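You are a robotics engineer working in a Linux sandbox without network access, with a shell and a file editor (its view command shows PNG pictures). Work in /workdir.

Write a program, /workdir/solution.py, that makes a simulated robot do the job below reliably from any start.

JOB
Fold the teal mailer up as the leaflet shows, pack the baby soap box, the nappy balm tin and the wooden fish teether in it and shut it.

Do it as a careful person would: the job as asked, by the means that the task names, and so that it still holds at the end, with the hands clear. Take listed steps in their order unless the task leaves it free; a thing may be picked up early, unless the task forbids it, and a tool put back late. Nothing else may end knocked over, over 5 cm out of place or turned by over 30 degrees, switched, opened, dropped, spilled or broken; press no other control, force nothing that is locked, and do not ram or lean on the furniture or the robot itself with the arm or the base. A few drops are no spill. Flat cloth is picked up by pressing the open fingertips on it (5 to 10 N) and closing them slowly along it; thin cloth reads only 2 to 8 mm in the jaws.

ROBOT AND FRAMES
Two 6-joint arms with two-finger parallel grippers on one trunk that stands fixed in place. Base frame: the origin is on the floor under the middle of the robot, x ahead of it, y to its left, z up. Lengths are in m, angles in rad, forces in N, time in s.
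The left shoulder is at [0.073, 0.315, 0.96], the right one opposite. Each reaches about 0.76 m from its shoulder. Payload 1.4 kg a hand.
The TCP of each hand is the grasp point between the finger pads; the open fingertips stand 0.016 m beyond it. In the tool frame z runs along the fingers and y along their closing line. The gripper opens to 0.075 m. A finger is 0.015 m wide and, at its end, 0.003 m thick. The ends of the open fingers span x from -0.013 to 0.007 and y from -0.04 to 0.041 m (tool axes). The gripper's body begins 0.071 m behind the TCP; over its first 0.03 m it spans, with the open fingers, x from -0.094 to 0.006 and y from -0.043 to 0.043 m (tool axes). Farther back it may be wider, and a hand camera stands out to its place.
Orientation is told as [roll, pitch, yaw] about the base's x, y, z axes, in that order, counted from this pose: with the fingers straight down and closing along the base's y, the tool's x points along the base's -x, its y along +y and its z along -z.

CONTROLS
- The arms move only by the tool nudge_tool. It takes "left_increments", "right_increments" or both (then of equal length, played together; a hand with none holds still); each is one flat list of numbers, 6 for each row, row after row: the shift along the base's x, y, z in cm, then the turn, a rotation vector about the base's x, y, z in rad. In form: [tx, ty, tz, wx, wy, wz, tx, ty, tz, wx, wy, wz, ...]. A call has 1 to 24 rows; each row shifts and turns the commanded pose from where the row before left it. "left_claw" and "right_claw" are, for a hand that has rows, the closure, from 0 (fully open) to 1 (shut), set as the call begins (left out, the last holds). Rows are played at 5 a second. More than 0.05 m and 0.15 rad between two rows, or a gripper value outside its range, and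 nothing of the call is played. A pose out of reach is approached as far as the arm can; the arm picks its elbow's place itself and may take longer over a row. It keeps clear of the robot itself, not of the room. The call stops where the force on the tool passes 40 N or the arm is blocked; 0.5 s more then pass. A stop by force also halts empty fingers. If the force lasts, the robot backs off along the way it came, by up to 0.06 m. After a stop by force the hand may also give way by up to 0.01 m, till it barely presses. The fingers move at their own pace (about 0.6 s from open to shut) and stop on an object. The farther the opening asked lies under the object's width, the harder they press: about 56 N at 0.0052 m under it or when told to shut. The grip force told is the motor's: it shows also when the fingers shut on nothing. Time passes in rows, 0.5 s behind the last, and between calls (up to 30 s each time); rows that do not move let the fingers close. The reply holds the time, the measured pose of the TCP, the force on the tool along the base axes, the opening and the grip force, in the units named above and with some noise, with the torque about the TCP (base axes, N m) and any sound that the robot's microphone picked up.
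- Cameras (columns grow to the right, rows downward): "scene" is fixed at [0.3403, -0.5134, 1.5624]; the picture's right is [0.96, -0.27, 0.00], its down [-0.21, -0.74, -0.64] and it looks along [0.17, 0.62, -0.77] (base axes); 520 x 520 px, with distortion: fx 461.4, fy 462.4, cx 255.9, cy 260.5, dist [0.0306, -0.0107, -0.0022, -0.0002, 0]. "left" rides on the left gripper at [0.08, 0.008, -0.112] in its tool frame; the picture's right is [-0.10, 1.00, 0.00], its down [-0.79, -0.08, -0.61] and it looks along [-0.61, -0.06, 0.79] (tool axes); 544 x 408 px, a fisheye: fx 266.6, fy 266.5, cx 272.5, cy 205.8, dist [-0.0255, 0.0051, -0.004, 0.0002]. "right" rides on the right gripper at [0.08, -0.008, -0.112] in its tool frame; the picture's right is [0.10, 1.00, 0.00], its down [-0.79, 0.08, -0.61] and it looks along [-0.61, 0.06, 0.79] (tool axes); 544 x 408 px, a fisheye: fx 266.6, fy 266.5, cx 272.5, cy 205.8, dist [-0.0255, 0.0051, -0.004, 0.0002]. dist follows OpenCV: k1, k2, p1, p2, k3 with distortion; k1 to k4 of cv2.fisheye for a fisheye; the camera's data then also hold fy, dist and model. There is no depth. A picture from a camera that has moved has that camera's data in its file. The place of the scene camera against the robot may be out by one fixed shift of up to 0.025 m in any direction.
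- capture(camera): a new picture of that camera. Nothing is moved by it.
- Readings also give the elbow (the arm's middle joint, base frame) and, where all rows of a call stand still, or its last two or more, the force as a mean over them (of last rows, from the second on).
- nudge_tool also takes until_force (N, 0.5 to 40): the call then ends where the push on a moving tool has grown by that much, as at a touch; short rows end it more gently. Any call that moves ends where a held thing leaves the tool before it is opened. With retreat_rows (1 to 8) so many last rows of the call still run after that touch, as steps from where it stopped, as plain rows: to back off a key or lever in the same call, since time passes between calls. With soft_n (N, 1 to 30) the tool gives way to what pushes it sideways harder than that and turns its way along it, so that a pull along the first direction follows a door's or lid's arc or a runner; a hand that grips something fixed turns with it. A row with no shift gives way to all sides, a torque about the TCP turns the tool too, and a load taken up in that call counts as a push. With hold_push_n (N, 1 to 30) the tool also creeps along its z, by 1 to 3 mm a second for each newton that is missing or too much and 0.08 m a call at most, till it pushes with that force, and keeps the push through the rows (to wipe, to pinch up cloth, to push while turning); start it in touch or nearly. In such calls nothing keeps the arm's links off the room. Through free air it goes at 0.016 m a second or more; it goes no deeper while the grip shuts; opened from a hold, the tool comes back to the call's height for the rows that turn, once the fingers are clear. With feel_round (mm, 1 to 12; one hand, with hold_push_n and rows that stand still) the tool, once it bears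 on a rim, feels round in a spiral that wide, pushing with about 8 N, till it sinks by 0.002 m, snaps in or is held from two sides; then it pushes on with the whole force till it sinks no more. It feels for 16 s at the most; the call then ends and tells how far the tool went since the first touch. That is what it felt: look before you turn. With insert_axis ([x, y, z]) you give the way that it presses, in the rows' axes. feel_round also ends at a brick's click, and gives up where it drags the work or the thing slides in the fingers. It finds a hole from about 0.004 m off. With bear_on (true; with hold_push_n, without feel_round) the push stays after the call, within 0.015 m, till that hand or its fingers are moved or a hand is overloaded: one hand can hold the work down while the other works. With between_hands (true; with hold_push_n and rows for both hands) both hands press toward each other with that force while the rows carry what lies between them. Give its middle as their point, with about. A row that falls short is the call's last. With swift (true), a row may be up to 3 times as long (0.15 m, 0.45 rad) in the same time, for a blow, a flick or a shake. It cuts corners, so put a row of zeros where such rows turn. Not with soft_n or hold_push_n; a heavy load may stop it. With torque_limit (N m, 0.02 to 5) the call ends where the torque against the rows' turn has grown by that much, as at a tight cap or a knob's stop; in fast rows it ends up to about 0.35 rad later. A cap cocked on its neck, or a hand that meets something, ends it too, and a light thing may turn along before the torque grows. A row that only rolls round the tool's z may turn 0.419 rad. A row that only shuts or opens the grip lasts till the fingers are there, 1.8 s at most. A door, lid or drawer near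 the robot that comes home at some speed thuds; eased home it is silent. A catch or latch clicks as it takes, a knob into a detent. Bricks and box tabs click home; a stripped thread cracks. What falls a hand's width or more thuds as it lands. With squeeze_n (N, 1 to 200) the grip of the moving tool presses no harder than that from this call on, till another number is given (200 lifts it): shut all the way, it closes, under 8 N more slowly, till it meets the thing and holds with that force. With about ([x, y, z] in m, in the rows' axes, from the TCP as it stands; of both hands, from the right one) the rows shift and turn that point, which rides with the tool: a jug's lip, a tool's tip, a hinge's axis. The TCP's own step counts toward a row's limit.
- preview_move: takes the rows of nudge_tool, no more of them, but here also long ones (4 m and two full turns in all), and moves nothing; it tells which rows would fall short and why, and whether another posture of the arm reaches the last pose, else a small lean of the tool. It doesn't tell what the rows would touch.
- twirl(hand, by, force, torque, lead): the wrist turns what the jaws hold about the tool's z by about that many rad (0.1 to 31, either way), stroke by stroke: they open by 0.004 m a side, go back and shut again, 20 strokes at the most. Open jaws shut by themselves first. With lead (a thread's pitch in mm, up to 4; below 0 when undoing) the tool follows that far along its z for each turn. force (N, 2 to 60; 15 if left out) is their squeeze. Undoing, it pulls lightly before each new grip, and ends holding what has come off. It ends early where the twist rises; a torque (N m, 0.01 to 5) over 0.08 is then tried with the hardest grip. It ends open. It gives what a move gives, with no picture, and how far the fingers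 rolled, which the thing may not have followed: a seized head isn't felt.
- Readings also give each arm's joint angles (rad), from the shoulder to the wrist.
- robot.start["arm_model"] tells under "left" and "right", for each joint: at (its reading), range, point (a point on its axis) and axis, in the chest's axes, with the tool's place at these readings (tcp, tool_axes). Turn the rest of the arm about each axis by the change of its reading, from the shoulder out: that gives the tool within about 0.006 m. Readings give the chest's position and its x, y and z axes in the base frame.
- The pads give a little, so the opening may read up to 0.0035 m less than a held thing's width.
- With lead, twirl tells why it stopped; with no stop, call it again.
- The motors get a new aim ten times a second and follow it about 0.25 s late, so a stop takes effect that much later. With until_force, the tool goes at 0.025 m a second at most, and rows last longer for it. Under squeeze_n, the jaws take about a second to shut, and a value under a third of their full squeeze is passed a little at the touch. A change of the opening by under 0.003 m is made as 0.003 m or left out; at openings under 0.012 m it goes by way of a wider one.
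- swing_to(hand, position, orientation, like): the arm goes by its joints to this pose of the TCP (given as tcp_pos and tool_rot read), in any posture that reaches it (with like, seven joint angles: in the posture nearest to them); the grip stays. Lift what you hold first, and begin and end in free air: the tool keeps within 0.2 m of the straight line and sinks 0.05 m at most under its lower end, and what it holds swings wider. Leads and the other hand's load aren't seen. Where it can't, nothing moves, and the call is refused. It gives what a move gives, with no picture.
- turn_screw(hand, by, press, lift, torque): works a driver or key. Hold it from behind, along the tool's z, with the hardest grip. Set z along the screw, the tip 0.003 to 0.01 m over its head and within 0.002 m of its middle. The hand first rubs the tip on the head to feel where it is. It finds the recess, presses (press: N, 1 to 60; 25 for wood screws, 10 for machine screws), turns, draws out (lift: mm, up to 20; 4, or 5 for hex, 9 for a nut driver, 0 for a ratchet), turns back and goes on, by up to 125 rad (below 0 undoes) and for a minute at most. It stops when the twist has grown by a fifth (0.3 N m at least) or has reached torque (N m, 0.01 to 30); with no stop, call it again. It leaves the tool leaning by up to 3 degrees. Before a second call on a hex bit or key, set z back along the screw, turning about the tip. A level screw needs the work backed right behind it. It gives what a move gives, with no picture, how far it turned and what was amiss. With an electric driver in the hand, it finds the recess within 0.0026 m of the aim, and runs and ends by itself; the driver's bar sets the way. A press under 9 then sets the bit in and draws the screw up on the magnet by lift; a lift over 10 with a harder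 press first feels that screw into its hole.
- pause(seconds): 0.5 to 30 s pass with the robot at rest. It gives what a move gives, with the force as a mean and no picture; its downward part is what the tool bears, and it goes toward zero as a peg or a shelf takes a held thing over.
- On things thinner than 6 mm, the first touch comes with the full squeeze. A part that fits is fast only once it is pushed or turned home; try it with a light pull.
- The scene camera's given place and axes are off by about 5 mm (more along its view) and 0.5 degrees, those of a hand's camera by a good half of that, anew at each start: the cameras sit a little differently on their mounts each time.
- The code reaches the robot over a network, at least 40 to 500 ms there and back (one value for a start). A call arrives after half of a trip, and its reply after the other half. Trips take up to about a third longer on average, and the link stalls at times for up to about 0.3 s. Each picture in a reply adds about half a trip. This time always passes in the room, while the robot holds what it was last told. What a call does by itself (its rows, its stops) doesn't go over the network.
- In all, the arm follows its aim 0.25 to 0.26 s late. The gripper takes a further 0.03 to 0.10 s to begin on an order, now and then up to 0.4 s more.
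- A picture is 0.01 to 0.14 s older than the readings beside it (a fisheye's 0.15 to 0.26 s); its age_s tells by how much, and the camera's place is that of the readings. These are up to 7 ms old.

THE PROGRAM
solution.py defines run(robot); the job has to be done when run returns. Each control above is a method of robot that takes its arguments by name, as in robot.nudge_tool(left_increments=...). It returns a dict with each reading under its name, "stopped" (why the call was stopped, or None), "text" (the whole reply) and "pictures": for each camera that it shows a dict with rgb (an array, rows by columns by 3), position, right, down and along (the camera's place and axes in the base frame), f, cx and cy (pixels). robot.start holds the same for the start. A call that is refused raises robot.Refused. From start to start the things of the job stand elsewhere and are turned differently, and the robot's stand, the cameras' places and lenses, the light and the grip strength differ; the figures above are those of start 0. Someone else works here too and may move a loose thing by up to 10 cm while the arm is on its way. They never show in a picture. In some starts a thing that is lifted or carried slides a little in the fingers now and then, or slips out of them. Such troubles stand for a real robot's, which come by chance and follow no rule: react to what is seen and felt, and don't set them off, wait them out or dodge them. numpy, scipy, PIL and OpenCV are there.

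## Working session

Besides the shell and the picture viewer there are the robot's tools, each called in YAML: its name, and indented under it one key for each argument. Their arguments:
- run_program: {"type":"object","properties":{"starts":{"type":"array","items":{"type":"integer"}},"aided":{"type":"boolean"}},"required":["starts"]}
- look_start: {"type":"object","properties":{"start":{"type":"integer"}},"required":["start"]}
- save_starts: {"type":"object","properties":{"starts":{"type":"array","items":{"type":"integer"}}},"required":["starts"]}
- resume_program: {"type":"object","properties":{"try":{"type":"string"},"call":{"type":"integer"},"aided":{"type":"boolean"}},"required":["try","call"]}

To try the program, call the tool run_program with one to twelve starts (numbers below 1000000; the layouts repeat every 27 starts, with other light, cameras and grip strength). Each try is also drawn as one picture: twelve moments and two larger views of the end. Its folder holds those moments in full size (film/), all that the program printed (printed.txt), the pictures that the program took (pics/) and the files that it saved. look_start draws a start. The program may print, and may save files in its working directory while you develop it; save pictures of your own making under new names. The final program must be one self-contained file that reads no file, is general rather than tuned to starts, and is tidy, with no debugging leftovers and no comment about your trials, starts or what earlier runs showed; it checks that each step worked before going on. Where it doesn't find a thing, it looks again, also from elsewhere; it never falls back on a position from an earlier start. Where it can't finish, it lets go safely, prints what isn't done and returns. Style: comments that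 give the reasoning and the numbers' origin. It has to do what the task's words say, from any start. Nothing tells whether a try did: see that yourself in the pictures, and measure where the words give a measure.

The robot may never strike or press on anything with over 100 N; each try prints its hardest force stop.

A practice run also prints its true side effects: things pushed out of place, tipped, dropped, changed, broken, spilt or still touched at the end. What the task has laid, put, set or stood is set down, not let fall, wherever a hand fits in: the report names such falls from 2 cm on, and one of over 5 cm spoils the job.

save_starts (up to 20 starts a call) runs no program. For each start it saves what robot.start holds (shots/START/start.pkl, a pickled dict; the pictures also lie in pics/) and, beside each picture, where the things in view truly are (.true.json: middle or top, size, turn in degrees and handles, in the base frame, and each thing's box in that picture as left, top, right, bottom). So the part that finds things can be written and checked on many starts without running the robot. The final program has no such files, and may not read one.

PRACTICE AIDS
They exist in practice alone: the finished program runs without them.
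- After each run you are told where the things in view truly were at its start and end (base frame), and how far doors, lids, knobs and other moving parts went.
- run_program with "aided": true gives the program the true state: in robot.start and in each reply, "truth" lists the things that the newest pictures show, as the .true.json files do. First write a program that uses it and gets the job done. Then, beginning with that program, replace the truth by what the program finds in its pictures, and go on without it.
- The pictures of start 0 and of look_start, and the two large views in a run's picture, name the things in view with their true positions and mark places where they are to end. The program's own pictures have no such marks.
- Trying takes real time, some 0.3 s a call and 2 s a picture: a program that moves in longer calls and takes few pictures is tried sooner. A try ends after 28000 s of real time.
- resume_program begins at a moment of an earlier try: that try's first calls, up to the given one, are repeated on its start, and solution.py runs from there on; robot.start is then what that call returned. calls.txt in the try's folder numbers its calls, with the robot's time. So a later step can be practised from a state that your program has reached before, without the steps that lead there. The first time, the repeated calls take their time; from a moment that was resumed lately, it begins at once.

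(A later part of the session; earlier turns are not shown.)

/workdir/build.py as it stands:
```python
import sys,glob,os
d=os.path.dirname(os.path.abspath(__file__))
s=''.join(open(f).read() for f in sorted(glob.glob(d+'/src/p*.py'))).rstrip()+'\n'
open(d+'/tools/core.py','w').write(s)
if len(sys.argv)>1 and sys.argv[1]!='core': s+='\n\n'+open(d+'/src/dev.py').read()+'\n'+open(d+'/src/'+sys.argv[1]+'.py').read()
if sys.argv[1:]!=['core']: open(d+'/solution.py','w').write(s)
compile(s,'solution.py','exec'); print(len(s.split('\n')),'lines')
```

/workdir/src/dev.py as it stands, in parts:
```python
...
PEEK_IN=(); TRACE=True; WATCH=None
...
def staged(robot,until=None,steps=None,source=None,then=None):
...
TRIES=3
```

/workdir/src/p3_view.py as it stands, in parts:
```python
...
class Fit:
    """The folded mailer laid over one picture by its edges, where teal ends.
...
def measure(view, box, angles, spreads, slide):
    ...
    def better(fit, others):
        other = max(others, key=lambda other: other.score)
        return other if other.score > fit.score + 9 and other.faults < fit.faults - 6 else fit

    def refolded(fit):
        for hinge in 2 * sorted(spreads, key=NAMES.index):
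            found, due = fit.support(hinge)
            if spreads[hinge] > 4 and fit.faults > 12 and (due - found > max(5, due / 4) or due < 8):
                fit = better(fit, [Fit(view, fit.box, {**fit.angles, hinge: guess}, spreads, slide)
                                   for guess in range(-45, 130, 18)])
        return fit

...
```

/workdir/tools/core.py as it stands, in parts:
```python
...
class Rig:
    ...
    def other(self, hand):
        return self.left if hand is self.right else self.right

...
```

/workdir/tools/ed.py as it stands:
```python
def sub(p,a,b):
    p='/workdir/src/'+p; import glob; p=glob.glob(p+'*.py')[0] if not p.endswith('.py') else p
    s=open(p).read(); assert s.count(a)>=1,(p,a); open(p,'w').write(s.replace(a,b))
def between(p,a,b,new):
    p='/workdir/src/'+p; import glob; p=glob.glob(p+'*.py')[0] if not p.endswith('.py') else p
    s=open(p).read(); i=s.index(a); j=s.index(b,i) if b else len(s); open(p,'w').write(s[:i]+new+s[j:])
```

View /workdir/v/a.png

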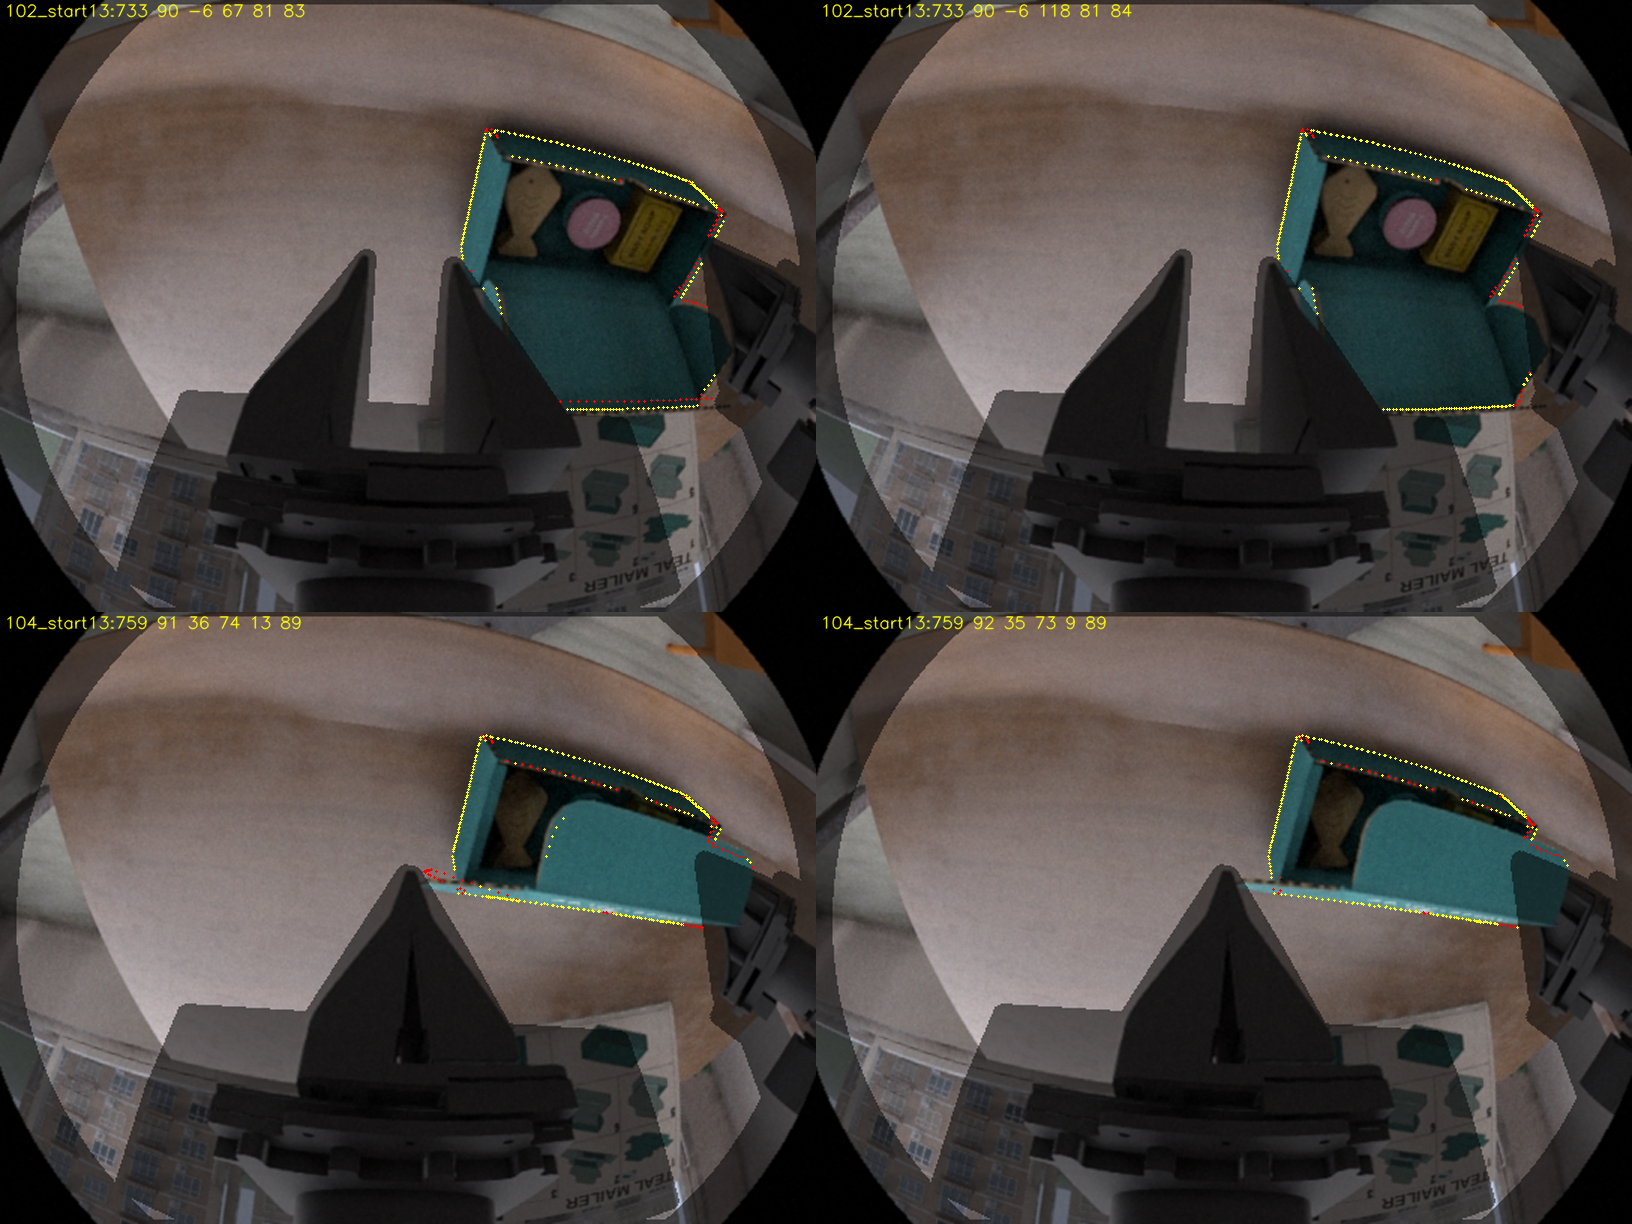

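```bash
cd /workdir; python3 - <<'E'
import sys; sys.path.insert(0,'tools')
from ed import *
sub('p3_view','''                fit = better(fit, [Fit(view, fit.box, {**fit.angles, hinge: guess}, spreads, slide)
                                   for guess in range(-45, 130, 18)])
''','''                fits = [Fit(view, fit.box, {**fit.angles, hinge: guess}, spreads, slide)
                        for guess in range(-45, 100, 18)]
                # No crease comes to rest much beyond a right angle.
                fit = better(fit, [other for other in fits if other.angles[hinge] < 105] or [fit])
''')
E
cat > src/x_all.py <<'E'
ORACLE=False; PEEK_IN=('shut',); TRIES=2; WATCH=[n+s for n in ('outer','top','inner') for s in(' left',' right')]+['back']
def run(robot): staged(robot)
E
python3 build.py x_all
```

```text
1873 lines
```

run_program:
  starts: [13,0,3,6,9,19]
  aided: true

```text
start 13: the program ran to its end; ended at 724 s after 478 calls; force stops 2, the hardest at 50 N; side effects: gift mailer front is still touched; gift mailer right front ear is still touched; picture: runs/105_start13/film.png
truly, at the start (base frame, m): teal mailer middle [0.377, 0.026, 0.741], turned -56.0 degrees; baby soap box middle [0.519, 0.36, 0.749], turned 94.0 degrees; teal mailer inside top [0.38, 0.029, 0.743], turned -56.0 degrees; nappy balm tin middle [0.491, 0.491, 0.749], turned -19.0 degrees; wooden fish teether middle [0.653, -0.179, 0.749], turned -90.0 degrees; teal mailer left inner wall middle [0.267, 0.19, 0.741], turned to 0.0 degrees (shut 90.0, open 0.0); teal mailer left wall top middle [0.285, 0.163, 0.741], turned to 0.0 degrees (shut 90.0, open 0.0); teal mailer left back ear middle [0.376, 0.175, 0.741], turned to 0.0 degrees (shut 90.0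, open 0.0); teal mailer left outer wall middle [0.303, 0.136, 0.741], turned to -0.0 degrees (shut 90.0, open 0.0); teal mailer left lid wing middle [0.451, 0.212, 0.741], turned to 0.0 degrees (shut 90.0, open 0.0); teal mailer left front ear middle [0.24, 0.084, 0.741], turned to -0.0 degrees (shut 90.0, open 0.0); teal mailer back wall middle [0.446, 0.073, 0.741], turned to -0.0 degrees (shut 90.0, open 0.0); teal mailer lid middle [0.513, 0.118, 0.741], turned to -0.0 degrees (shut 90.0, open 0.0); teal mailer front wall middle [0.308, -0.02, 0.741], turned to -0.0 degrees (shut 90.0, open 0.0); teal mailer tuck flap middle [0.578, 0.161, 0.741], turned to -0.0 degrees (shut 90.0, open 0.0); teal mailer right front ear middle [0.378, -0.122, 0.741], turned to -0.0 degrees (shut 90.0, open 0.0)
truly, at the end (base frame, m): teal mailer middle [0.417, 0.003, 0.742], turned -91.0 degrees; baby soap box middle [0.519, 0.36, 0.749], turned 94.0 degrees; nappy balm tin middle [0.491, 0.491, 0.749], turned -19.0 degrees; wooden fish teether middle [0.59, -0.304, 0.749], turned -178.0 degrees; teal mailer right front ear middle [0.385, -0.096, 0.769], turned to 90.0 degrees (shut 90.0, open 0.0); teal mailer right outer wall middle [0.414, -0.128, 0.75], turned to 17.2 degrees (shut 90.0, open 0.0); teal mailer right back ear middle [0.446, -0.102, 0.769], turned to 77.7 degrees (shut 90.0, open 0.0); teal mailer front wall middle [0.364, 0.005, 0.77], turned to 91.2 degrees (shut 90.0, open 0.0); teal mailer right inner wall middle [0.414, -0.146, 0.792], turned to 16.6 degrees (shut 90.0, open 0.0); teal mailer right wall top middle [0.414, -0.155, 0.762], turned to 75.2 degrees (shut 90.0, open 0.0); teal mailer left inner wall middle [0.42, 0.1, 0.771], turned to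 86.7 degrees (shut 90.0, open 0.0); teal mailer left wall top middle [0.42, 0.103, 0.799], turned to 92.6 degrees (shut 90.0, open 0.0); teal mailer left outer wall middle [0.42, 0.107, 0.771], turned to 89.5 degrees (shut 90.0, open 0.0); teal mailer back wall middle [0.472, 0.002, 0.771], turned to 89.4 degrees (shut 90.0, open 0.0); teal mailer right lid wing middle [0.491, -0.111, 0.848], turned to 11.6 degrees (shut 90.0, open 0.0); teal mailer lid middle [0.497, 0.001, 0.846], turned to -27.8 degrees (shut 90.0, open 0.0)
truly, parts that move: teal mailer left inner wall turns from 90 (shut) to 0 (open) degrees: 0 at the start, 0 to 109.1 on the way, 86.7 at the end; teal mailer left wall top turns from 90 (shut) to 0 (open) degrees: 0 at the start, 0 to 94.2 on the way, 92.6 at the end; teal mailer left back ear turns from 90 (shut) to 0 (open) degrees: 0 at the start, -39.9 to 165.2 on the way, 89.5 at the end; teal mailer left outer wall turns from 90 (shut) to 0 (open) degrees: -0 at the start, -0 to 90.4 on the way, 89.5 at the end; teal mailer left lid wing turns from 90 (shut) to 0 (open) degrees: 0 at the start, 0 to 1.9 on the way, 1.1 at the end; teal mailer left front ear turns from 90 (shut) to 0 (open) degrees: -0 at the start, -0 to 160.5 on the way, 89.5 at the end; teal mailer back wall turns from 90 (shut) to 0 (open) degrees: -0 at the start, -0.1 to 161.6 on the way, 89.4 at the end; teal mailer lid turns from 90 (shut) to 0 (open) degrees: -0 at the start, -56.6 to 4.5 on the way, -27.8 at the end
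roll_side: a move was stopped (stopped in row 2 (right hand): the force on the tool passed its limit at 50 N (the readings are from after the stop); the commanded pose is now the measured one); trying again
FAILED in roll_side_right 475 Failed('a move was stopped (stopped in row 1 (right hand): the force on the tool passed its limit at 40 N (the readings are from after the stop); the

start 0: the program ran to its end; ended at 767 s after 519 calls; force stops 0; side effects: none; picture: runs/105_start0/film.png
truly, at the start (base frame, m): teal mailer middle [0.458, 0.062, 0.741], turned -74.0 degrees; baby soap box middle [0.396, 0.491, 0.749], turned 87.0 degrees; teal mailer inside top [0.462, 0.063, 0.743], turned -74.0 degrees; nappy balm tin middle [0.54, 0.346, 0.749], turned -96.0 degrees; wooden fish teether middle [0.424, -0.245, 0.749], turned 64.0 degrees; teal mailer front wall middle [0.379, 0.038, 0.741], turned to 0.0 degrees (shut 90.0, open 0.0); teal mailer right front ear middle [0.415, -0.08, 0.741], turned to -0.0 degrees (shut 90.0, open 0.0); teal mailer left front ear middle [0.345, 0.157, 0.741], turned to -0.0 degrees (shut 90.0, open 0.0); teal mailer right outer wall middle [0.496, -0.065, 0.741], turned to -0.0 degrees (shut 90.0, open 0.0); teal mailer right wall top middle [0.505, -0.096, 0.741], turned to 0.0 degrees (shut 90.0, open 0.0); teal mailer left outer wall middle [0.421, 0.189, 0.741], turned to -0.0 degrees (shut 90.0, open 0.0); teal mailer right inner wall middle [0.514, -0.127, 0.741], turned to 0.0 degrees (shut 90.0, open 0.0); teal mailer left wall top middle [0.412, 0.22, 0.741], turned to 0.0 degrees (shut 90.0, open 0.0); teal mailer back wall middle [0.538, 0.085, 0.741], turned to -0.0 degrees (shut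 90.0, open 0.0); teal mailer right back ear middle [0.571, -0.034, 0.741], turned to 0.0 degrees (shut 90.0, open 0.0); teal mailer left inner wall middle [0.403, 0.25, 0.741], turned to 0.0 degrees (shut 90.0, open 0.0)
truly, at the end (base frame, m): teal mailer middle [0.415, -0.009, 0.741], turned -91.0 degrees; baby soap box middle [0.421, 0.052, 0.752], turned -4.0 degrees; teal mailer inside top [0.419, -0.009, 0.743], turned -91.0 degrees; nappy balm tin middle [0.54, 0.346, 0.749], turned -96.0 degrees; wooden fish teether middle [0.418, -0.067, 0.752], turned -6.0 degrees; teal mailer lid middle [0.497, -0.011, 0.845], turned to -29.8 degrees (shut 90.0, open 0.0); teal mailer tuck flap middle [0.536, -0.012, 0.912], turned to 0.1 degrees (shut 90.0, open 0.0); teal mailer front wall middle [0.361, -0.008, 0.77], turned to 89.6 degrees (shut 90.0, open 0.0); teal mailer left wall top middle [0.418, 0.091, 0.799], turned to 92.8 degrees (shut 90.0, open 0.0); teal mailer back wall middle [0.47, -0.01, 0.771], turned to 89.3 degrees (shut 90.0, open 0.0); teal mailer right wall top middle [0.413, -0.109, 0.799], turned to 91.3 degrees (shut 90.0, open 0.0); teal mailer left lid wing middle [0.499, 0.102, 0.845], turned to 1.0 degrees (shut 90.0, open 0.0); teal mailer right lid wing middle [0.491, -0.124, 0.847], turned to 11.5 degrees (shut 90.0, open 0.0); teal mailer left inner wall middle [0.418, 0.087, 0.771], turned to 86.4 degrees (shut 90.0, open 0.0); teal mailer right inner wall middle [0.413, -0.106, 0.771], turned to 88.0 degrees (shut 90.0, open 0.0); teal mailer left outer wall middle [0.418, 0.094, 0.771], turned to 89.5 degrees (shut 90.0, open 0.0)
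truly, parts that move: teal mailer front wall turns from 90 (shut) to 0 (open) degrees: 0 at the start, 0 to 116.1 on the way, 89.6 at the end; teal mailer right front ear turns from 90 (shut) to 0 (open) degrees: -0 at the start, -0 to 172 on the way, 89.5 at the end; teal mailer left front ear turns from 90 (shut) to 0 (open) degrees: -0 at the start, -0 to 162.7 on the way, 89.5 at the end; teal mailer right outer wall turns from 90 (shut) to 0 (open) degrees: -0 at the start, -0 to 90.5 on the way, 89.5 at the end; teal mailer right wall top turns from 90 (shut) to 0 (open) degrees: 0 at the start, 0 to 100.3 on the way, 91.3 at the end; teal mailer left outer wall turns from 90 (shut) to 0 (open) degrees: -0 at the start, -0 to 90.4 on the way, 89.5 at the end; teal mailer right inner wall turns from 90 (shut) to 0 (open) degrees: 0 at the start, 0 to 110.3 on the way, 88 at the end; teal mailer left wall top turns from 90 (shut) to 0 (open) degrees: 0 at the start, 0 to 94.4 on the way, 92.8 at the end
roll_side: the right side wall has not locked; trying again
pack: a move was stopped (it fell short); trying again
FAILED in pack_fish 516 Failed('a pose is out of the reach of the right arm')

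start 3: the program ran to its end; ended at 706 s after 480 calls; force stops 0; side effects: gift mailer front is still touched; picture: runs/105_start3/film.png
truly, at the start (base frame, m): teal mailer middle [0.425, -0.005, 0.741], turned -33.0 degrees; baby soap box middle [0.639, 0.298, 0.749], turned 55.0 degrees; teal mailer inside top [0.427, -0.002, 0.743], turned -33.0 degrees; nappy balm tin middle [0.313, 0.283, 0.749], turned 126.0 degrees; wooden fish teether middle [0.446, -0.379, 0.749], turned -23.0 degrees; teal mailer left lid wing middle [0.421, 0.195, 0.741], turned to 0.0 degrees (shut 90.0, open 0.0); teal mailer left back ear middle [0.366, 0.131, 0.741], turned to 0.0 degrees (shut 90.0, open 0.0); teal mailer front wall middle [0.38, -0.074, 0.741], turned to 0.0 degrees (shut 90.0, open 0.0); teal mailer left inner wall middle [0.26, 0.103, 0.741], turned to 0.0 degrees (shut 90.0, open 0.0); teal mailer left wall top middle [0.287, 0.085, 0.741], turned to 0.0 degrees (shut 90.0, open 0.0); teal mailer left front ear middle [0.277, -0.005, 0.741], turned to -0.0 degrees (shut 90.0, open 0.0); teal mailer left outer wall middle [0.314, 0.068, 0.741], turned to -0.0 degrees (shut 90.0, open 0.0); teal mailer right front ear middle [0.484, -0.141, 0.741], turned to -0.0 degrees (shut 90.0, open 0.0); teal mailer lid middle [0.515, 0.133, 0.741], turned to -0.0 degrees (shut 90.0, open 0.0); teal mailer back wall middle [0.471, 0.065, 0.741], turned to -0.0 degrees (shut 90.0, open 0.0); teal mailer tuck flap middle [0.558, 0.198, 0.741], turned to -0.0 degrees (shut 90.0, open 0.0)
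truly, at the end (base frame, m): teal mailer middle [0.427, -0.002, 0.742], turned -90.0 degrees; baby soap box middle [0.425, 0.384, 0.749], turned 0.0 degrees; teal mailer inside top [0.431, -0.002, 0.743], turned -90.0 degrees; nappy balm tin middle [0.515, 0.322, 0.749], turned 67.0 degrees; wooden fish teether middle [0.446, -0.379, 0.749], turned -23.0 degrees; teal mailer front wall middle [0.373, -0.002, 0.77], turned to 89.5 degrees (shut 90.0, open 0.0); teal mailer left inner wall middle [0.427, 0.095, 0.772], turned to 93.6 degrees (shut 90.0, open 0.0); teal mailer left wall top middle [0.427, 0.098, 0.8], turned to 85.7 degrees (shut 90.0, open 0.0); teal mailer left outer wall middle [0.427, 0.102, 0.771], turned to 89.5 degrees (shut 90.0, open 0.0); teal mailer left back ear middle [0.459, 0.098, 0.77], turned to 89.4 degrees (shut 90.0, open 0.0); teal mailer back wall middle [0.482, -0.002, 0.771], turned to 87.8 degrees (shut 90.0, open 0.0); teal mailer right front ear middle [0.396, -0.103, 0.769], turned to 86.0 degrees (shut 90.0, open 0.0); teal mailer lid middle [0.511, -0.002, 0.844], turned to -29.8 degrees (shut 90.0, open 0.0); teal mailer right inner wall middle [0.427, -0.148, 0.788], turned to 50.2 degrees (shut 90.0, open 0.0); teal mailer left lid wing middle [0.511, 0.111, 0.845], turned to 0.9 degrees (shut 90.0, open 0.0); teal mailer right lid wing middle [0.508, -0.115, 0.847], turned to 10.6 degrees (shut 90.0, open 0.0)
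truly, parts that move: teal mailer left lid wing turns from 90 (shut) to 0 (open) degrees: 0 at the start, 0 to 1.7 on the way, 0.9 at the end; teal mailer left back ear turns from 90 (shut) to 0 (open) degrees: 0 at the start, -39.9 to 165.8 on the way, 89.4 at the end; teal mailer front wall turns from 90 (shut) to 0 (open) degrees: 0 at the start, 0 to 116.3 on the way, 89.5 at the end; teal mailer left inner wall turns from 90 (shut) to 0 (open) degrees: 0 at the start, 0 to 110.6 on the way, 93.6 at the end; teal mailer left wall top turns from 90 (shut) to 0 (open) degrees: 0 at the start, 0 to 86.3 on the way, 85.7 at the end; teal mailer left front ear turns from 90 (shut) to 0 (open) degrees: -0 at the start, -0 to 160 on the way, 89.5 at the end; teal mailer left outer wall turns from 90 (shut) to 0 (open) degrees: -0 at the start, -0 to 90.4 on the way, 89.5 at the end; teal mailer right front ear turns from 90 (shut) to 0 (open) degrees: -0 at the start, -0 to 168.5 on the way, 86 at the end
roll_side: the right side wall has not locked; trying again
FAILED in roll_side_right 477 Failed('the right side wall has not locked')

start 6: the program ran to its end; ended at 890 s after 516 calls; force stops 0; side effects: none; picture: runs/105_start6/film.png
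truly, at the start (base frame, m): teal mailer middle [0.453, -0.017, 0.741], turned -160.0 degrees; baby soap box middle [0.32, 0.226, 0.749], turned 65.0 degrees; teal mailer inside top [0.454, -0.02, 0.743], turned -160.0 degrees; nappy balm tin middle [0.415, 0.417, 0.749], turned 52.0 degrees; wooden fish teether middle [0.505, -0.428, 0.749], turned -23.0 degrees; teal mailer right front ear middle [0.309, 0.019, 0.741], turned to -0.0 degrees (shut 90.0, open 0.0); teal mailer right wall top middle [0.298, -0.072, 0.741], turned to 0.0 degrees (shut 90.0, open 0.0); teal mailer right outer wall middle [0.328, -0.061, 0.741], turned to -0.0 degrees (shut 90.0, open 0.0); teal mailer front wall middle [0.425, 0.061, 0.741], turned to 0.0 degrees (shut 90.0, open 0.0); teal mailer right inner wall middle [0.268, -0.082, 0.741], turned to 0.0 degrees (shut 90.0, open 0.0); teal mailer right back ear middle [0.364, -0.135, 0.741], turned to 0.0 degrees (shut 90.0, open 0.0); teal mailer right lid wing middle [0.401, -0.21, 0.741], turned to 0.0 degrees (shut 90.0, open 0.0); teal mailer back wall middle [0.481, -0.095, 0.741], turned to -0.0 degrees (shut 90.0, open 0.0); teal mailer left front ear middle [0.542, 0.102, 0.741], turned to -0.0 degrees (shut 90.0, open 0.0); teal mailer lid middle [0.508, -0.171, 0.741], turned to -0.0 degrees (shut 90.0, open 0.0); teal mailer left outer wall middle [0.578, 0.028, 0.741], turned to -0.0 degrees (shut 90.0, open 0.0)
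truly, at the end (base frame, m): teal mailer middle [0.396, 0.134, 0.741], turned -91.0 degrees; baby soap box middle [0.412, -0.047, 0.749], turned -1.0 degrees; teal mailer inside top [0.4, 0.134, 0.743], turned -91.0 degrees; nappy balm tin middle [0.415, 0.417, 0.749], turned 52.0 degrees; wooden fish teether middle [0.505, -0.428, 0.749], turned -23.0 degrees; teal mailer right lid wing middle [0.472, 0.019, 0.847], turned to 3.8 degrees (shut 90.0, open 0.0); teal mailer right wall top middle [0.394, 0.034, 0.799], turned to 93.5 degrees (shut 90.0, open 0.0); teal mailer right outer wall middle [0.393, 0.03, 0.771], turned to 89.5 degrees (shut 90.0, open 0.0); teal mailer right inner wall middle [0.394, 0.037, 0.771], turned to 85.7 degrees (shut 90.0, open 0.0); teal mailer right front ear middle [0.363, 0.034, 0.769], turned to 89.5 degrees (shut 90.0, open 0.0); teal mailer lid middle [0.476, 0.132, 0.846], turned to -27.8 degrees (shut 90.0, open 0.0); teal mailer back wall middle [0.45, 0.132, 0.771], turned to 89.4 degrees (shut 90.0, open 0.0); teal mailer front wall middle [0.342, 0.135, 0.77], turned to 90.2 degrees (shut 90.0, open 0.0); teal mailer tuck flap middle [0.513, 0.131, 0.914], turned to 0.1 degrees (shut 90.0, open 0.0); teal mailer left wall top middle [0.398, 0.234, 0.799], turned to 92.4 degrees (shut 90.0, open 0.0); teal mailer left inner wall middle [0.398, 0.23, 0.771], turned to 86.8 degrees (shut 90.0, open 0.0)
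truly, parts that move: teal mailer right front ear turns from 90 (shut) to 0 (open) degrees: -0 at the start, -0 to 172 on the way, 89.5 at the end; teal mailer right wall top turns from 90 (shut) to 0 (open) degrees: 0 at the start, 0 to 100.3 on the way, 93.5 at the end; teal mailer right outer wall turns from 90 (shut) to 0 (open) degrees: -0 at the start, -0 to 90.5 on the way, 89.5 at the end; teal mailer front wall turns from 90 (shut) to 0 (open) degrees: 0 at the start, 0 to 116.9 on the way, 90.2 at the end; teal mailer right inner wall turns from 90 (shut) to 0 (open) degrees: 0 at the start, 0 to 106.8 on the way, 85.7 at the end; teal mailer right back ear turns from 90 (shut) to 0 (open) degrees: 0 at the start, -78.8 to 156 on the way, 89.5 at the end; teal mailer right lid wing turns from 90 (shut) to 0 (open) degrees: 0 at the start, -14.7 to 97.4 on the way, 3.8 at the end; teal mailer back wall turns from 90 (shut) to 0 (open) degrees: -0 at the start, -0 to 161.4 on the way, 89.4 at the end
pack: a pose is out of the reach of the left arm; trying again
FAILED in pack_soap 513 Failed('a pose is out of the reach of the left arm')

start 9: the program ran to its end; ended at 589 s after 349 calls; force stops 0; side effects: gift mailer front is still touched; picture: runs/105_start9/film.png
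truly, at the start (base frame, m): teal mailer middle [0.333, 0.003, 0.741], turned -91.0 degrees; baby soap box middle [0.469, 0.451, 0.749], turned 64.0 degrees; teal mailer inside top [0.337, 0.003, 0.743], turned -91.0 degrees; nappy balm tin middle [0.491, 0.267, 0.749], turned -99.0 degrees; wooden fish teether middle [0.286, -0.413, 0.749], turned 152.0 degrees; teal mailer right outer wall middle [0.33, -0.13, 0.741], turned to -0.0 degrees (shut 90.0, open 0.0); teal mailer right wall top middle [0.329, -0.162, 0.741], turned to 0.0 degrees (shut 90.0, open 0.0); teal mailer right front ear middle [0.249, -0.119, 0.741], turned to -0.0 degrees (shut 90.0, open 0.0); teal mailer right back ear middle [0.412, -0.123, 0.741], turned to 0.0 degrees (shut 90.0, open 0.0); teal mailer right inner wall middle [0.329, -0.194, 0.741], turned to 0.0 degrees (shut 90.0, open 0.0); teal mailer front wall middle [0.25, 0.005, 0.741], turned to 0.0 degrees (shut 90.0, open 0.0); teal mailer back wall middle [0.416, 0.001, 0.741], turned to -0.0 degrees (shut 90.0, open 0.0); teal mailer left wall top middle [0.337, 0.167, 0.741], turned to 0.0 degrees (shut 90.0, open 0.0); teal mailer left outer wall middle [0.336, 0.135, 0.741], turned to -0.0 degrees (shut 90.0, open 0.0); teal mailer left front ear middle [0.254, 0.128, 0.741], turned to -0.0 degrees (shut 90.0, open 0.0); teal mailer left inner wall middle [0.338, 0.199, 0.741], turned to 0.0 degrees (shut 90.0, open 0.0)
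truly, at the end (base frame, m): teal mailer middle [0.44, -0.014, 0.741], turned -89.0 degrees; baby soap box middle [0.469, 0.451, 0.749], turned 64.0 degrees; teal mailer inside top [0.444, -0.014, 0.743], turned -89.0 degrees; nappy balm tin middle [0.572, 0.309, 0.749], turned -99.0 degrees; wooden fish teether middle [0.471, -0.368, 0.749], turned 179.0 degrees; teal mailer front wall middle [0.385, -0.015, 0.77], turned to 89.0 degrees (shut 90.0, open 0.0); teal mailer right front ear middle [0.388, -0.139, 0.769], turned to 0.0 degrees (shut 90.0, open 0.0); teal mailer right outer wall middle [0.442, -0.147, 0.742], turned to 0.9 degrees (shut 90.0, open 0.0); teal mailer back wall middle [0.499, -0.013, 0.77], turned to 78.8 degrees (shut 90.0, open 0.0); teal mailer right wall top middle [0.443, -0.179, 0.742], turned to 0.2 degrees (shut 90.0, open 0.0); teal mailer right back ear middle [0.509, -0.135, 0.767], turned to -18.9 degrees (shut 90.0, open 0.0); teal mailer left inner wall middle [0.437, 0.127, 0.803], turned to 43.5 degrees (shut 90.0, open 0.0); teal mailer right inner wall middle [0.444, -0.211, 0.743], turned to -0.0 degrees (shut 90.0, open 0.0); teal mailer left front ear middle [0.407, 0.088, 0.77], turned to 83.2 degrees (shut 90.0, open 0.0); teal mailer right lid wing middle [0.535, -0.125, 0.844], turned to 11.7 degrees (shut 90.0, open 0.0); teal mailer lid middle [0.536, -0.012, 0.841], turned to -25.4 degrees (shut 90.0, open 0.0)
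truly, parts that move: teal mailer right outer wall turns from 90 (shut) to 0 (open) degrees: -0 at the start, -0 to 2.8 on the way, 0.9 at the end; teal mailer right wall top turns from 90 (shut) to 0 (open) degrees: 0 at the start, 0 to 0.2 on the way, 0.2 at the end; teal mailer right front ear turns from 90 (shut) to 0 (open) degrees: -0 at the start, -0 to -0 on the way, 0 at the end; teal mailer right back ear turns from 90 (shut) to 0 (open) degrees: 0 at the start, -78.9 to 0.1 on the way, -18.9 at the end; teal mailer right inner wall turns from 90 (shut) to 0 (open) degrees: 0 at the start, 0 to 0 on the way, -0 at the end; teal mailer front wall turns from 90 (shut) to 0 (open) degrees: 0 at the start, 0 to 116.6 on the way, 89 at the end; teal mailer back wall turns from 90 (shut) to 0 (open) degrees: -0 at the start, -0 to 161.4 on the way, 78.8 at the end; teal mailer left wall top turns from 90 (shut) to 0 (open) degrees: 0 at the start, 0 to 93.5 on the way, 43.9 at the end
roll_side: the left side wall has not locked; trying again
FAILED in roll_side_left 346 Failed('the left side wall has not locked')

start 19: the program ran to its end; ended at 537 s after 375 calls; force stops 0; side effects: gift mailer front is still touched; picture: runs/105_start19/film.png
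truly, at the start (base frame, m): teal mailer middle [0.481, 0.026, 0.741], turned -105.0 degrees; baby soap box middle [0.497, 0.361, 0.749], turned 148.0 degrees; teal mailer inside top [0.485, 0.025, 0.743], turned -105.0 degrees; nappy balm tin middle [0.611, 0.461, 0.749], turned -26.0 degrees; wooden fish teether middle [0.422, -0.323, 0.749], turned -154.0 degrees; teal mailer right front ear middle [0.371, -0.073, 0.741], turned to -0.0 degrees (shut 90.0, open 0.0); teal mailer right outer wall middle [0.448, -0.102, 0.741], turned to -0.0 degrees (shut 90.0, open 0.0); teal mailer right wall top middle [0.44, -0.133, 0.741], turned to 0.0 degrees (shut 90.0, open 0.0); teal mailer right inner wall middle [0.431, -0.164, 0.741], turned to 0.0 degrees (shut 90.0, open 0.0); teal mailer front wall middle [0.401, 0.047, 0.741], turned to 0.0 degrees (shut 90.0, open 0.0); teal mailer right back ear middle [0.529, -0.114, 0.741], turned to 0.0 degrees (shut 90.0, open 0.0); teal mailer left front ear middle [0.434, 0.166, 0.741], turned to -0.0 degrees (shut 90.0, open 0.0); teal mailer back wall middle [0.562, 0.005, 0.741], turned to -0.0 degrees (shut 90.0, open 0.0); teal mailer right lid wing middle [0.612, -0.125, 0.741], turned to 0.0 degrees (shut 90.0, open 0.0); teal mailer left wall top middle [0.523, 0.186, 0.741], turned to 0.0 degrees (shut 90.0, open 0.0); teal mailer left inner wall middle [0.531, 0.216, 0.741], turned to 0.0 degrees (shut 90.0, open 0.0)
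truly, at the end (base frame, m): teal mailer middle [0.429, -0.005, 0.741], turned -90.0 degrees; baby soap box middle [0.497, 0.361, 0.749], turned 148.0 degrees; teal mailer inside top [0.433, -0.005, 0.743], turned -90.0 degrees; nappy balm tin middle [0.611, 0.461, 0.749], turned -26.0 degrees; wooden fish teether middle [0.579, -0.301, 0.749], turned -179.0 degrees; teal mailer front wall middle [0.374, -0.005, 0.77], turned to 89.2 degrees (shut 90.0, open 0.0); teal mailer right front ear middle [0.375, -0.129, 0.769], turned to 0.0 degrees (shut 90.0, open 0.0); teal mailer right outer wall middle [0.43, -0.137, 0.742], turned to 0.8 degrees (shut 90.0, open 0.0); teal mailer back wall middle [0.489, -0.004, 0.77], turned to 77.3 degrees (shut 90.0, open 0.0); teal mailer right wall top middle [0.43, -0.17, 0.742], turned to 0.4 degrees (shut 90.0, open 0.0); teal mailer right back ear middle [0.497, -0.127, 0.767], turned to -18.3 degrees (shut 90.0, open 0.0); teal mailer left inner wall middle [0.427, 0.141, 0.789], turned to 64.4 degrees (shut 90.0, open 0.0); teal mailer left front ear middle [0.397, 0.098, 0.769], turned to 83.2 degrees (shut 90.0, open 0.0); teal mailer right inner wall middle [0.43, -0.201, 0.743], turned to -0.0 degrees (shut 90.0, open 0.0); teal mailer lid middle [0.527, -0.004, 0.84], turned to -24.6 degrees (shut 90.0, open 0.0); teal mailer right lid wing middle [0.525, -0.117, 0.843], turned to 12.3 degrees (shut 90.0, open 0.0)
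truly, parts that move: teal mailer right front ear turns from 90 (shut) to 0 (open) degrees: -0 at the start, -0 to -0 on the way, 0 at the end; teal mailer right outer wall turns from 90 (shut) to 0 (open) degrees: -0 at the start, -0 to 2.8 on the way, 0.8 at the end; teal mailer right wall top turns from 90 (shut) to 0 (open) degrees: 0 at the start, 0 to 0.4 on the way, 0.4 at the end; teal mailer right inner wall turns from 90 (shut) to 0 (open) degrees: 0 at the start, 0 to 0 on the way, -0 at the end; teal mailer front wall turns from 90 (shut) to 0 (open) degrees: 0 at the start, 0 to 117.4 on the way, 89.2 at the end; teal mailer right back ear turns from 90 (shut) to 0 (open) degrees: 0 at the start, -78.8 to 0.1 on the way, -18.3 at the end; teal mailer left front ear turns from 90 (shut) to 0 (open) degrees: -0 at the start, -0 to 162.9 on the way, 83.2 at the end; teal mailer back wall turns from 90 (shut) to 0 (open) degrees: -0 at the start, -0 to 161.5 on the way, 77.3 at the end
roll_side: the left side wall has not locked; trying again
FAILED in roll_side_left 372 Failed('the left side wall has not locked')
```

```bash
cd /workdir; for s in 9 19 3 13 0 6; do echo "--- $s"; grep -h "====\| look \|PRINT\|click" runs/105_start$s/log.txt | sed -n '/fold_ears_left/,$p' | grep -v "hold_front\|====" | cut -c1-170 | head -12; done
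```

```text
--- 9
#213 look fold_ears left 198/208 err (-1 4 0.2) moved (-2 2 0.5) front 86/89 back 79/77 lid -29/-26 bel -22/-30? | off:  
#232 look fold_ears left 290/326 err (1 2 -0.1) moved (4 -1 -0.8) front 87/89 back 80/80 lid -26/-26? fel 81/83 bel 84/85 | off:  
#244 look roll_side left 279/306 err (2 1 -0.3) moved (1 -2 0.1) front 88/90 back 78/80 lid -24/-26? ol 85/86 | off:  
#278 look roll_side left 165/219 err (10 2 -0.1) moved (6 1 -0.1) back 82/81 lid -34/-26 ol 23/40? tl 70/51 il 50/49 | off:  
PRINT roll_side: the left side wall has not locked; trying again
#311 look roll_side left 103/207 err (1 3 -0.5) moved (-1 5 -0.4) front 66/89 back 79/80 lid -25/-25? ol 63/41 | off: tl 7/51 il 6/49 
#345 look roll_side left 197/253 err (1 3 0.2) moved (-1 0 0.4) back 80/79 lid -28/-25 ol 26/31? tl 71/44 il 19/44 | off: fel 90/83 
PRINT FAILED in roll_side_left 346 Failed('the left side wall has not locked')
--- 19
#241 look fold_ears left 216/226 err (-1 2 -0.1) moved (-1 1 0.4) front 86/89 back 76/73 lid -30/-27 bel -22/-28? | off:  
#260 look fold_ears left 307/333 err (0 1 -0.2) moved (3 -1 -0.9) front 87/89 back 79/79 lid -25/-24? fel 80/83 bel 82/83 | off:  
#272 look roll_side left 282/309 err (2 -0 -0.5) moved (0 -3 0.5) front 89/90 back 78/79 lid -23/-24? ol 87/88 | off:  
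#304 look roll_side left 157/166 err (1 1 -0.1) moved (-2 1 0.1) back 84/84 lid -26/-24 ol 52/52? tl 14/42 il 94/65 | off: bel 90/83 
PRINT roll_side: the left side wall has not locked; trying again
#337 look roll_side left 109/190 err (-0 1 -0.7) moved (-1 4 -0.5) front 68/89 back 78/79 lid -23/-24? ol 58/51 | off: tl 7/41 il 6/64 
#371 look roll_side left 175/235 err (3 2 -0.1) moved (2 1 0.3) back 78/77 lid -29/-25 ol 6/18? tl 35/42? il 84/64 | off: fel 90/83 bel 90/83 
PRINT FAILED in roll_side_left 372 Failed('the left side wall has not locked')
--- 3
#267 look fold_ears left 195/214 err (-1 4 0.3) moved (-1 1 0.1) front 85/89 back 78/74 lid -29/-27 bel -21/-40? | off: wr 5/13 
#286 look fold_ears left 276/301 err (1 3 0.1) moved (4 -1 -1.0) front 86/89 back 82/79 lid -30/-27? fel 79/82 bel 84/85 | off: wr 5/13 
#298 look roll_side left 267/295 err (2 1 -0.4) moved (0 -4 0.3) front 87/90 back 80/79 lid -28/-27? ol 87/88 | off: wr 5/13 
   ! 326 heard: click, click
#330 look roll_side left 142/172 err (1 3 0.2) moved (-3 2 0.6) back 89/88 lid -28/-27 ol 90/90? tl 90/86 il 90/93 | off: wr 5/13 
#352 look fold_ears right 210/221 err (-0 3 -0.7) moved (0 2 -0.2) front 86/89 back 92/88 lid -31/-26 ber -19/-18? | off: wr 5/13 
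#367 look fold_ears right 278/309 err (-1 2 -0.7) moved (-7 1 2.2) front 87/90 back 90/88 lid -31/-26? fer 82/86 ber 77/78? | off:  
#379 look roll_side right 243/276 err (-3 0 0.0) moved (1 -2 -1.5) front 87/89 back 87/88? lid -30/-30? or 88/89 | off:  
#410 look roll_side right 131/157 err (2 3 -0.4) moved (5 3 -0.2) back 89/88 lid -29/-28 or 53/50? tr 17/56 ir 95/50 | off:  
PRINT roll_side: the right side wall has not locked; trying again
#442 look roll_side right 183/291 err (-2 1 -0.1) moved (-6 -0 -0.4) front 87/89 back 88/88? lid -26/-27? or 57/50 | off: tr 7/55 ir 6/50 
#476 look roll_side right 174/240 err (2 2 -0.9) moved (5 1 -0.2) back 88/88 lid -28/-30 or 18/16? tr 82/55? ir 97/50 | off: ber 90/77 
--- 13
#307 look fold_ears left 211/214 err (-2 3 0.3) moved (-2 2 0.4) front 86/88 back 77/75 lid -29/-27 bel -21/-31? | off:  
#326 look fold_ears left 286/302 err (1 2 -0.0) moved (4 -2 -0.6) front 86/88 back 81/80 lid -28/-26? fel 79/82 bel 83/84 | off:  
#338 look roll_side left 283/307 err (2 2 -0.1) moved (-0 -4 0.2) front 88/90 back 79/80 lid -26/-26? ol 85/86 | off:  
   ! 362 heard: click, click
#368 look roll_side left 155/169 err (1 2 0.2) moved (-3 1 0.0) back 87/88 lid -27/-26 ol 90/90? tl 90/93 il 90/86 | off:  
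#390 look fold_ears right 227/239 err (-0 1 -0.1) moved (-1 -1 -0.1) front 87/89 back 90/88 lid -28/-27 ber -20/-18? | off:  
#405 look fold_ears right 282/310 err (-0 1 -0.1) moved (-6 2 2.0) front 88/89 back 88/88 lid -30/-30? fer 85/89 ber 76/76? | off:  
#417 look roll_side right 250/285 err (-2 0 0.1) moved (1 -3 -2.1) front 88/89 back 87/88? lid -28/-30? or 88/89 | off:  
PRINT roll_side: a move was stopped (stopped in row 2 (right hand): the force on the tool passed its limit at 50 N (the readings are from after the stop); the commanded p
#458 look roll_side right 206/287 err (-2 1 -0.1) moved (-1 -2 -0.9) front 88/90 back 87/88? lid -27/-28? or 62/63 | off: tr 7/53 
PRINT FAILED in roll_side_right 475 Failed('a move was stopped (stopped in row 1 (right hand): the force on the tool passed its limit at 40 N (the readings are from after
--- 0
#254 look fold_ears left 215/221 err (-1 2 0.0) moved (-2 1 0.3) front 86/88 back 76/75 lid -30/-28 bel -20/-31? | off:  
#273 look fold_ears left 287/306 err (1 0 0.1) moved (4 -2 -0.8) front 86/88 back 81/80 lid -28/-26? fel 81/83 bel 82/83 | off:  
#285 look roll_side left 283/309 err (2 0 -0.4) moved (0 -3 0.4) front 88/90 back 79/80 lid -26/-26? ol 87/87 | off:  
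   ! 312 heard: click, click
#318 look roll_side left 157/172 err (1 1 0.3) moved (-3 2 0.1) back 87/88 lid -28/-28 ol 90/90? tl 90/93 il 90/86 | off:  
#340 look fold_ears right 229/239 err (0 1 -0.0) moved (0 -0 -0.0) front 88/90 back 90/88 lid -31/-28 ber -19/-18? | off:  
#355 look fold_ears right 286/306 err (0 1 -0.1) moved (-4 4 2.2) front 88/90 back 89/89 lid -30/-30? fer 86/89 ber 77/77 | off:  
#367 look roll_side right 246/275 err (-1 -0 0.2) moved (2 -1 -2.0) front 89/90 back 87/88? lid -29/-30? or 89/90 | off:  
#396 look roll_side right 165/179 err (1 1 -0.4) moved (3 1 -0.3) back 87/88 lid -29/-30 or 89/90? tr 90/70 ir 90/108 | off:  
PRINT roll_side: the right side wall has not locked; trying again
#428 look roll_side right 236/277 err (-0 1 0.0) moved (-3 -1 -0.8) front 88/89 back 87/88 lid -29/-30? or 89/90 | off: tr 7/69 ir 6/106 
   ! 446 heard: click, click
--- 6
#325 look fold_ears left 202/218 err (-0 3 0.2) moved (-1 1 0.2) front 86/88 back 77/75 lid -32/-28 bel -22/-41? | off:  
#344 look fold_ears left 300/324 err (0 1 -0.0) moved (3 -0 -1.1) front 87/88 back 80/80 lid -28/-27? fel 81/83 bel 85/86 | off:  
#356 look roll_side left 287/305 err (2 0 -0.3) moved (-0 -3 0.4) front 88/90 back 79/80 lid -26/-27? ol 88/89 | off:  
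   ! 382 heard: click, click
#388 look roll_side left 167/185 err (1 2 0.1) moved (-3 2 0.0) back 87/88 lid -29/-29 ol 89/90? tl 90/93 il 90/86 | off:  
#411 look fold_ears right 208/221 err (1 2 0.1) moved (1 2 0.3) front 88/90 back 89/88 lid -30/-29 ber -22/-18? | off:  
#426 look fold_ears right 286/308 err (-1 2 -0.1) moved (-6 3 1.6) front 88/90 back 89/89 lid -29/-29? fer 86/90 ber 79/80 | off:  
#438 look roll_side right 248/275 err (-2 0 0.2) moved (1 -3 -1.6) front 89/90 back 87/88? lid -28/-29? or 88/89 | off:  
   ! 462 heard: click, click
#468 look roll_side right 176/194 err (-0 2 0.1) moved (3 1 -0.1) back 88/89 lid -29/-30 or 89/90? tr 90/94 ir 90/86 | off:  
#478 look pack left 281/332 err (2 2 0.1) moved (4 3 0.1) back 89/89 lid -29/-29 | off:  
#491 look FAILED pack a pose is out of the reach of the left arm fer=90? tr=94 or=90 front=90 ir=86? ber=90? wr=13 back=89 fel=90? lid=-29 ol=90 tl=92 bel=90? il=87
```

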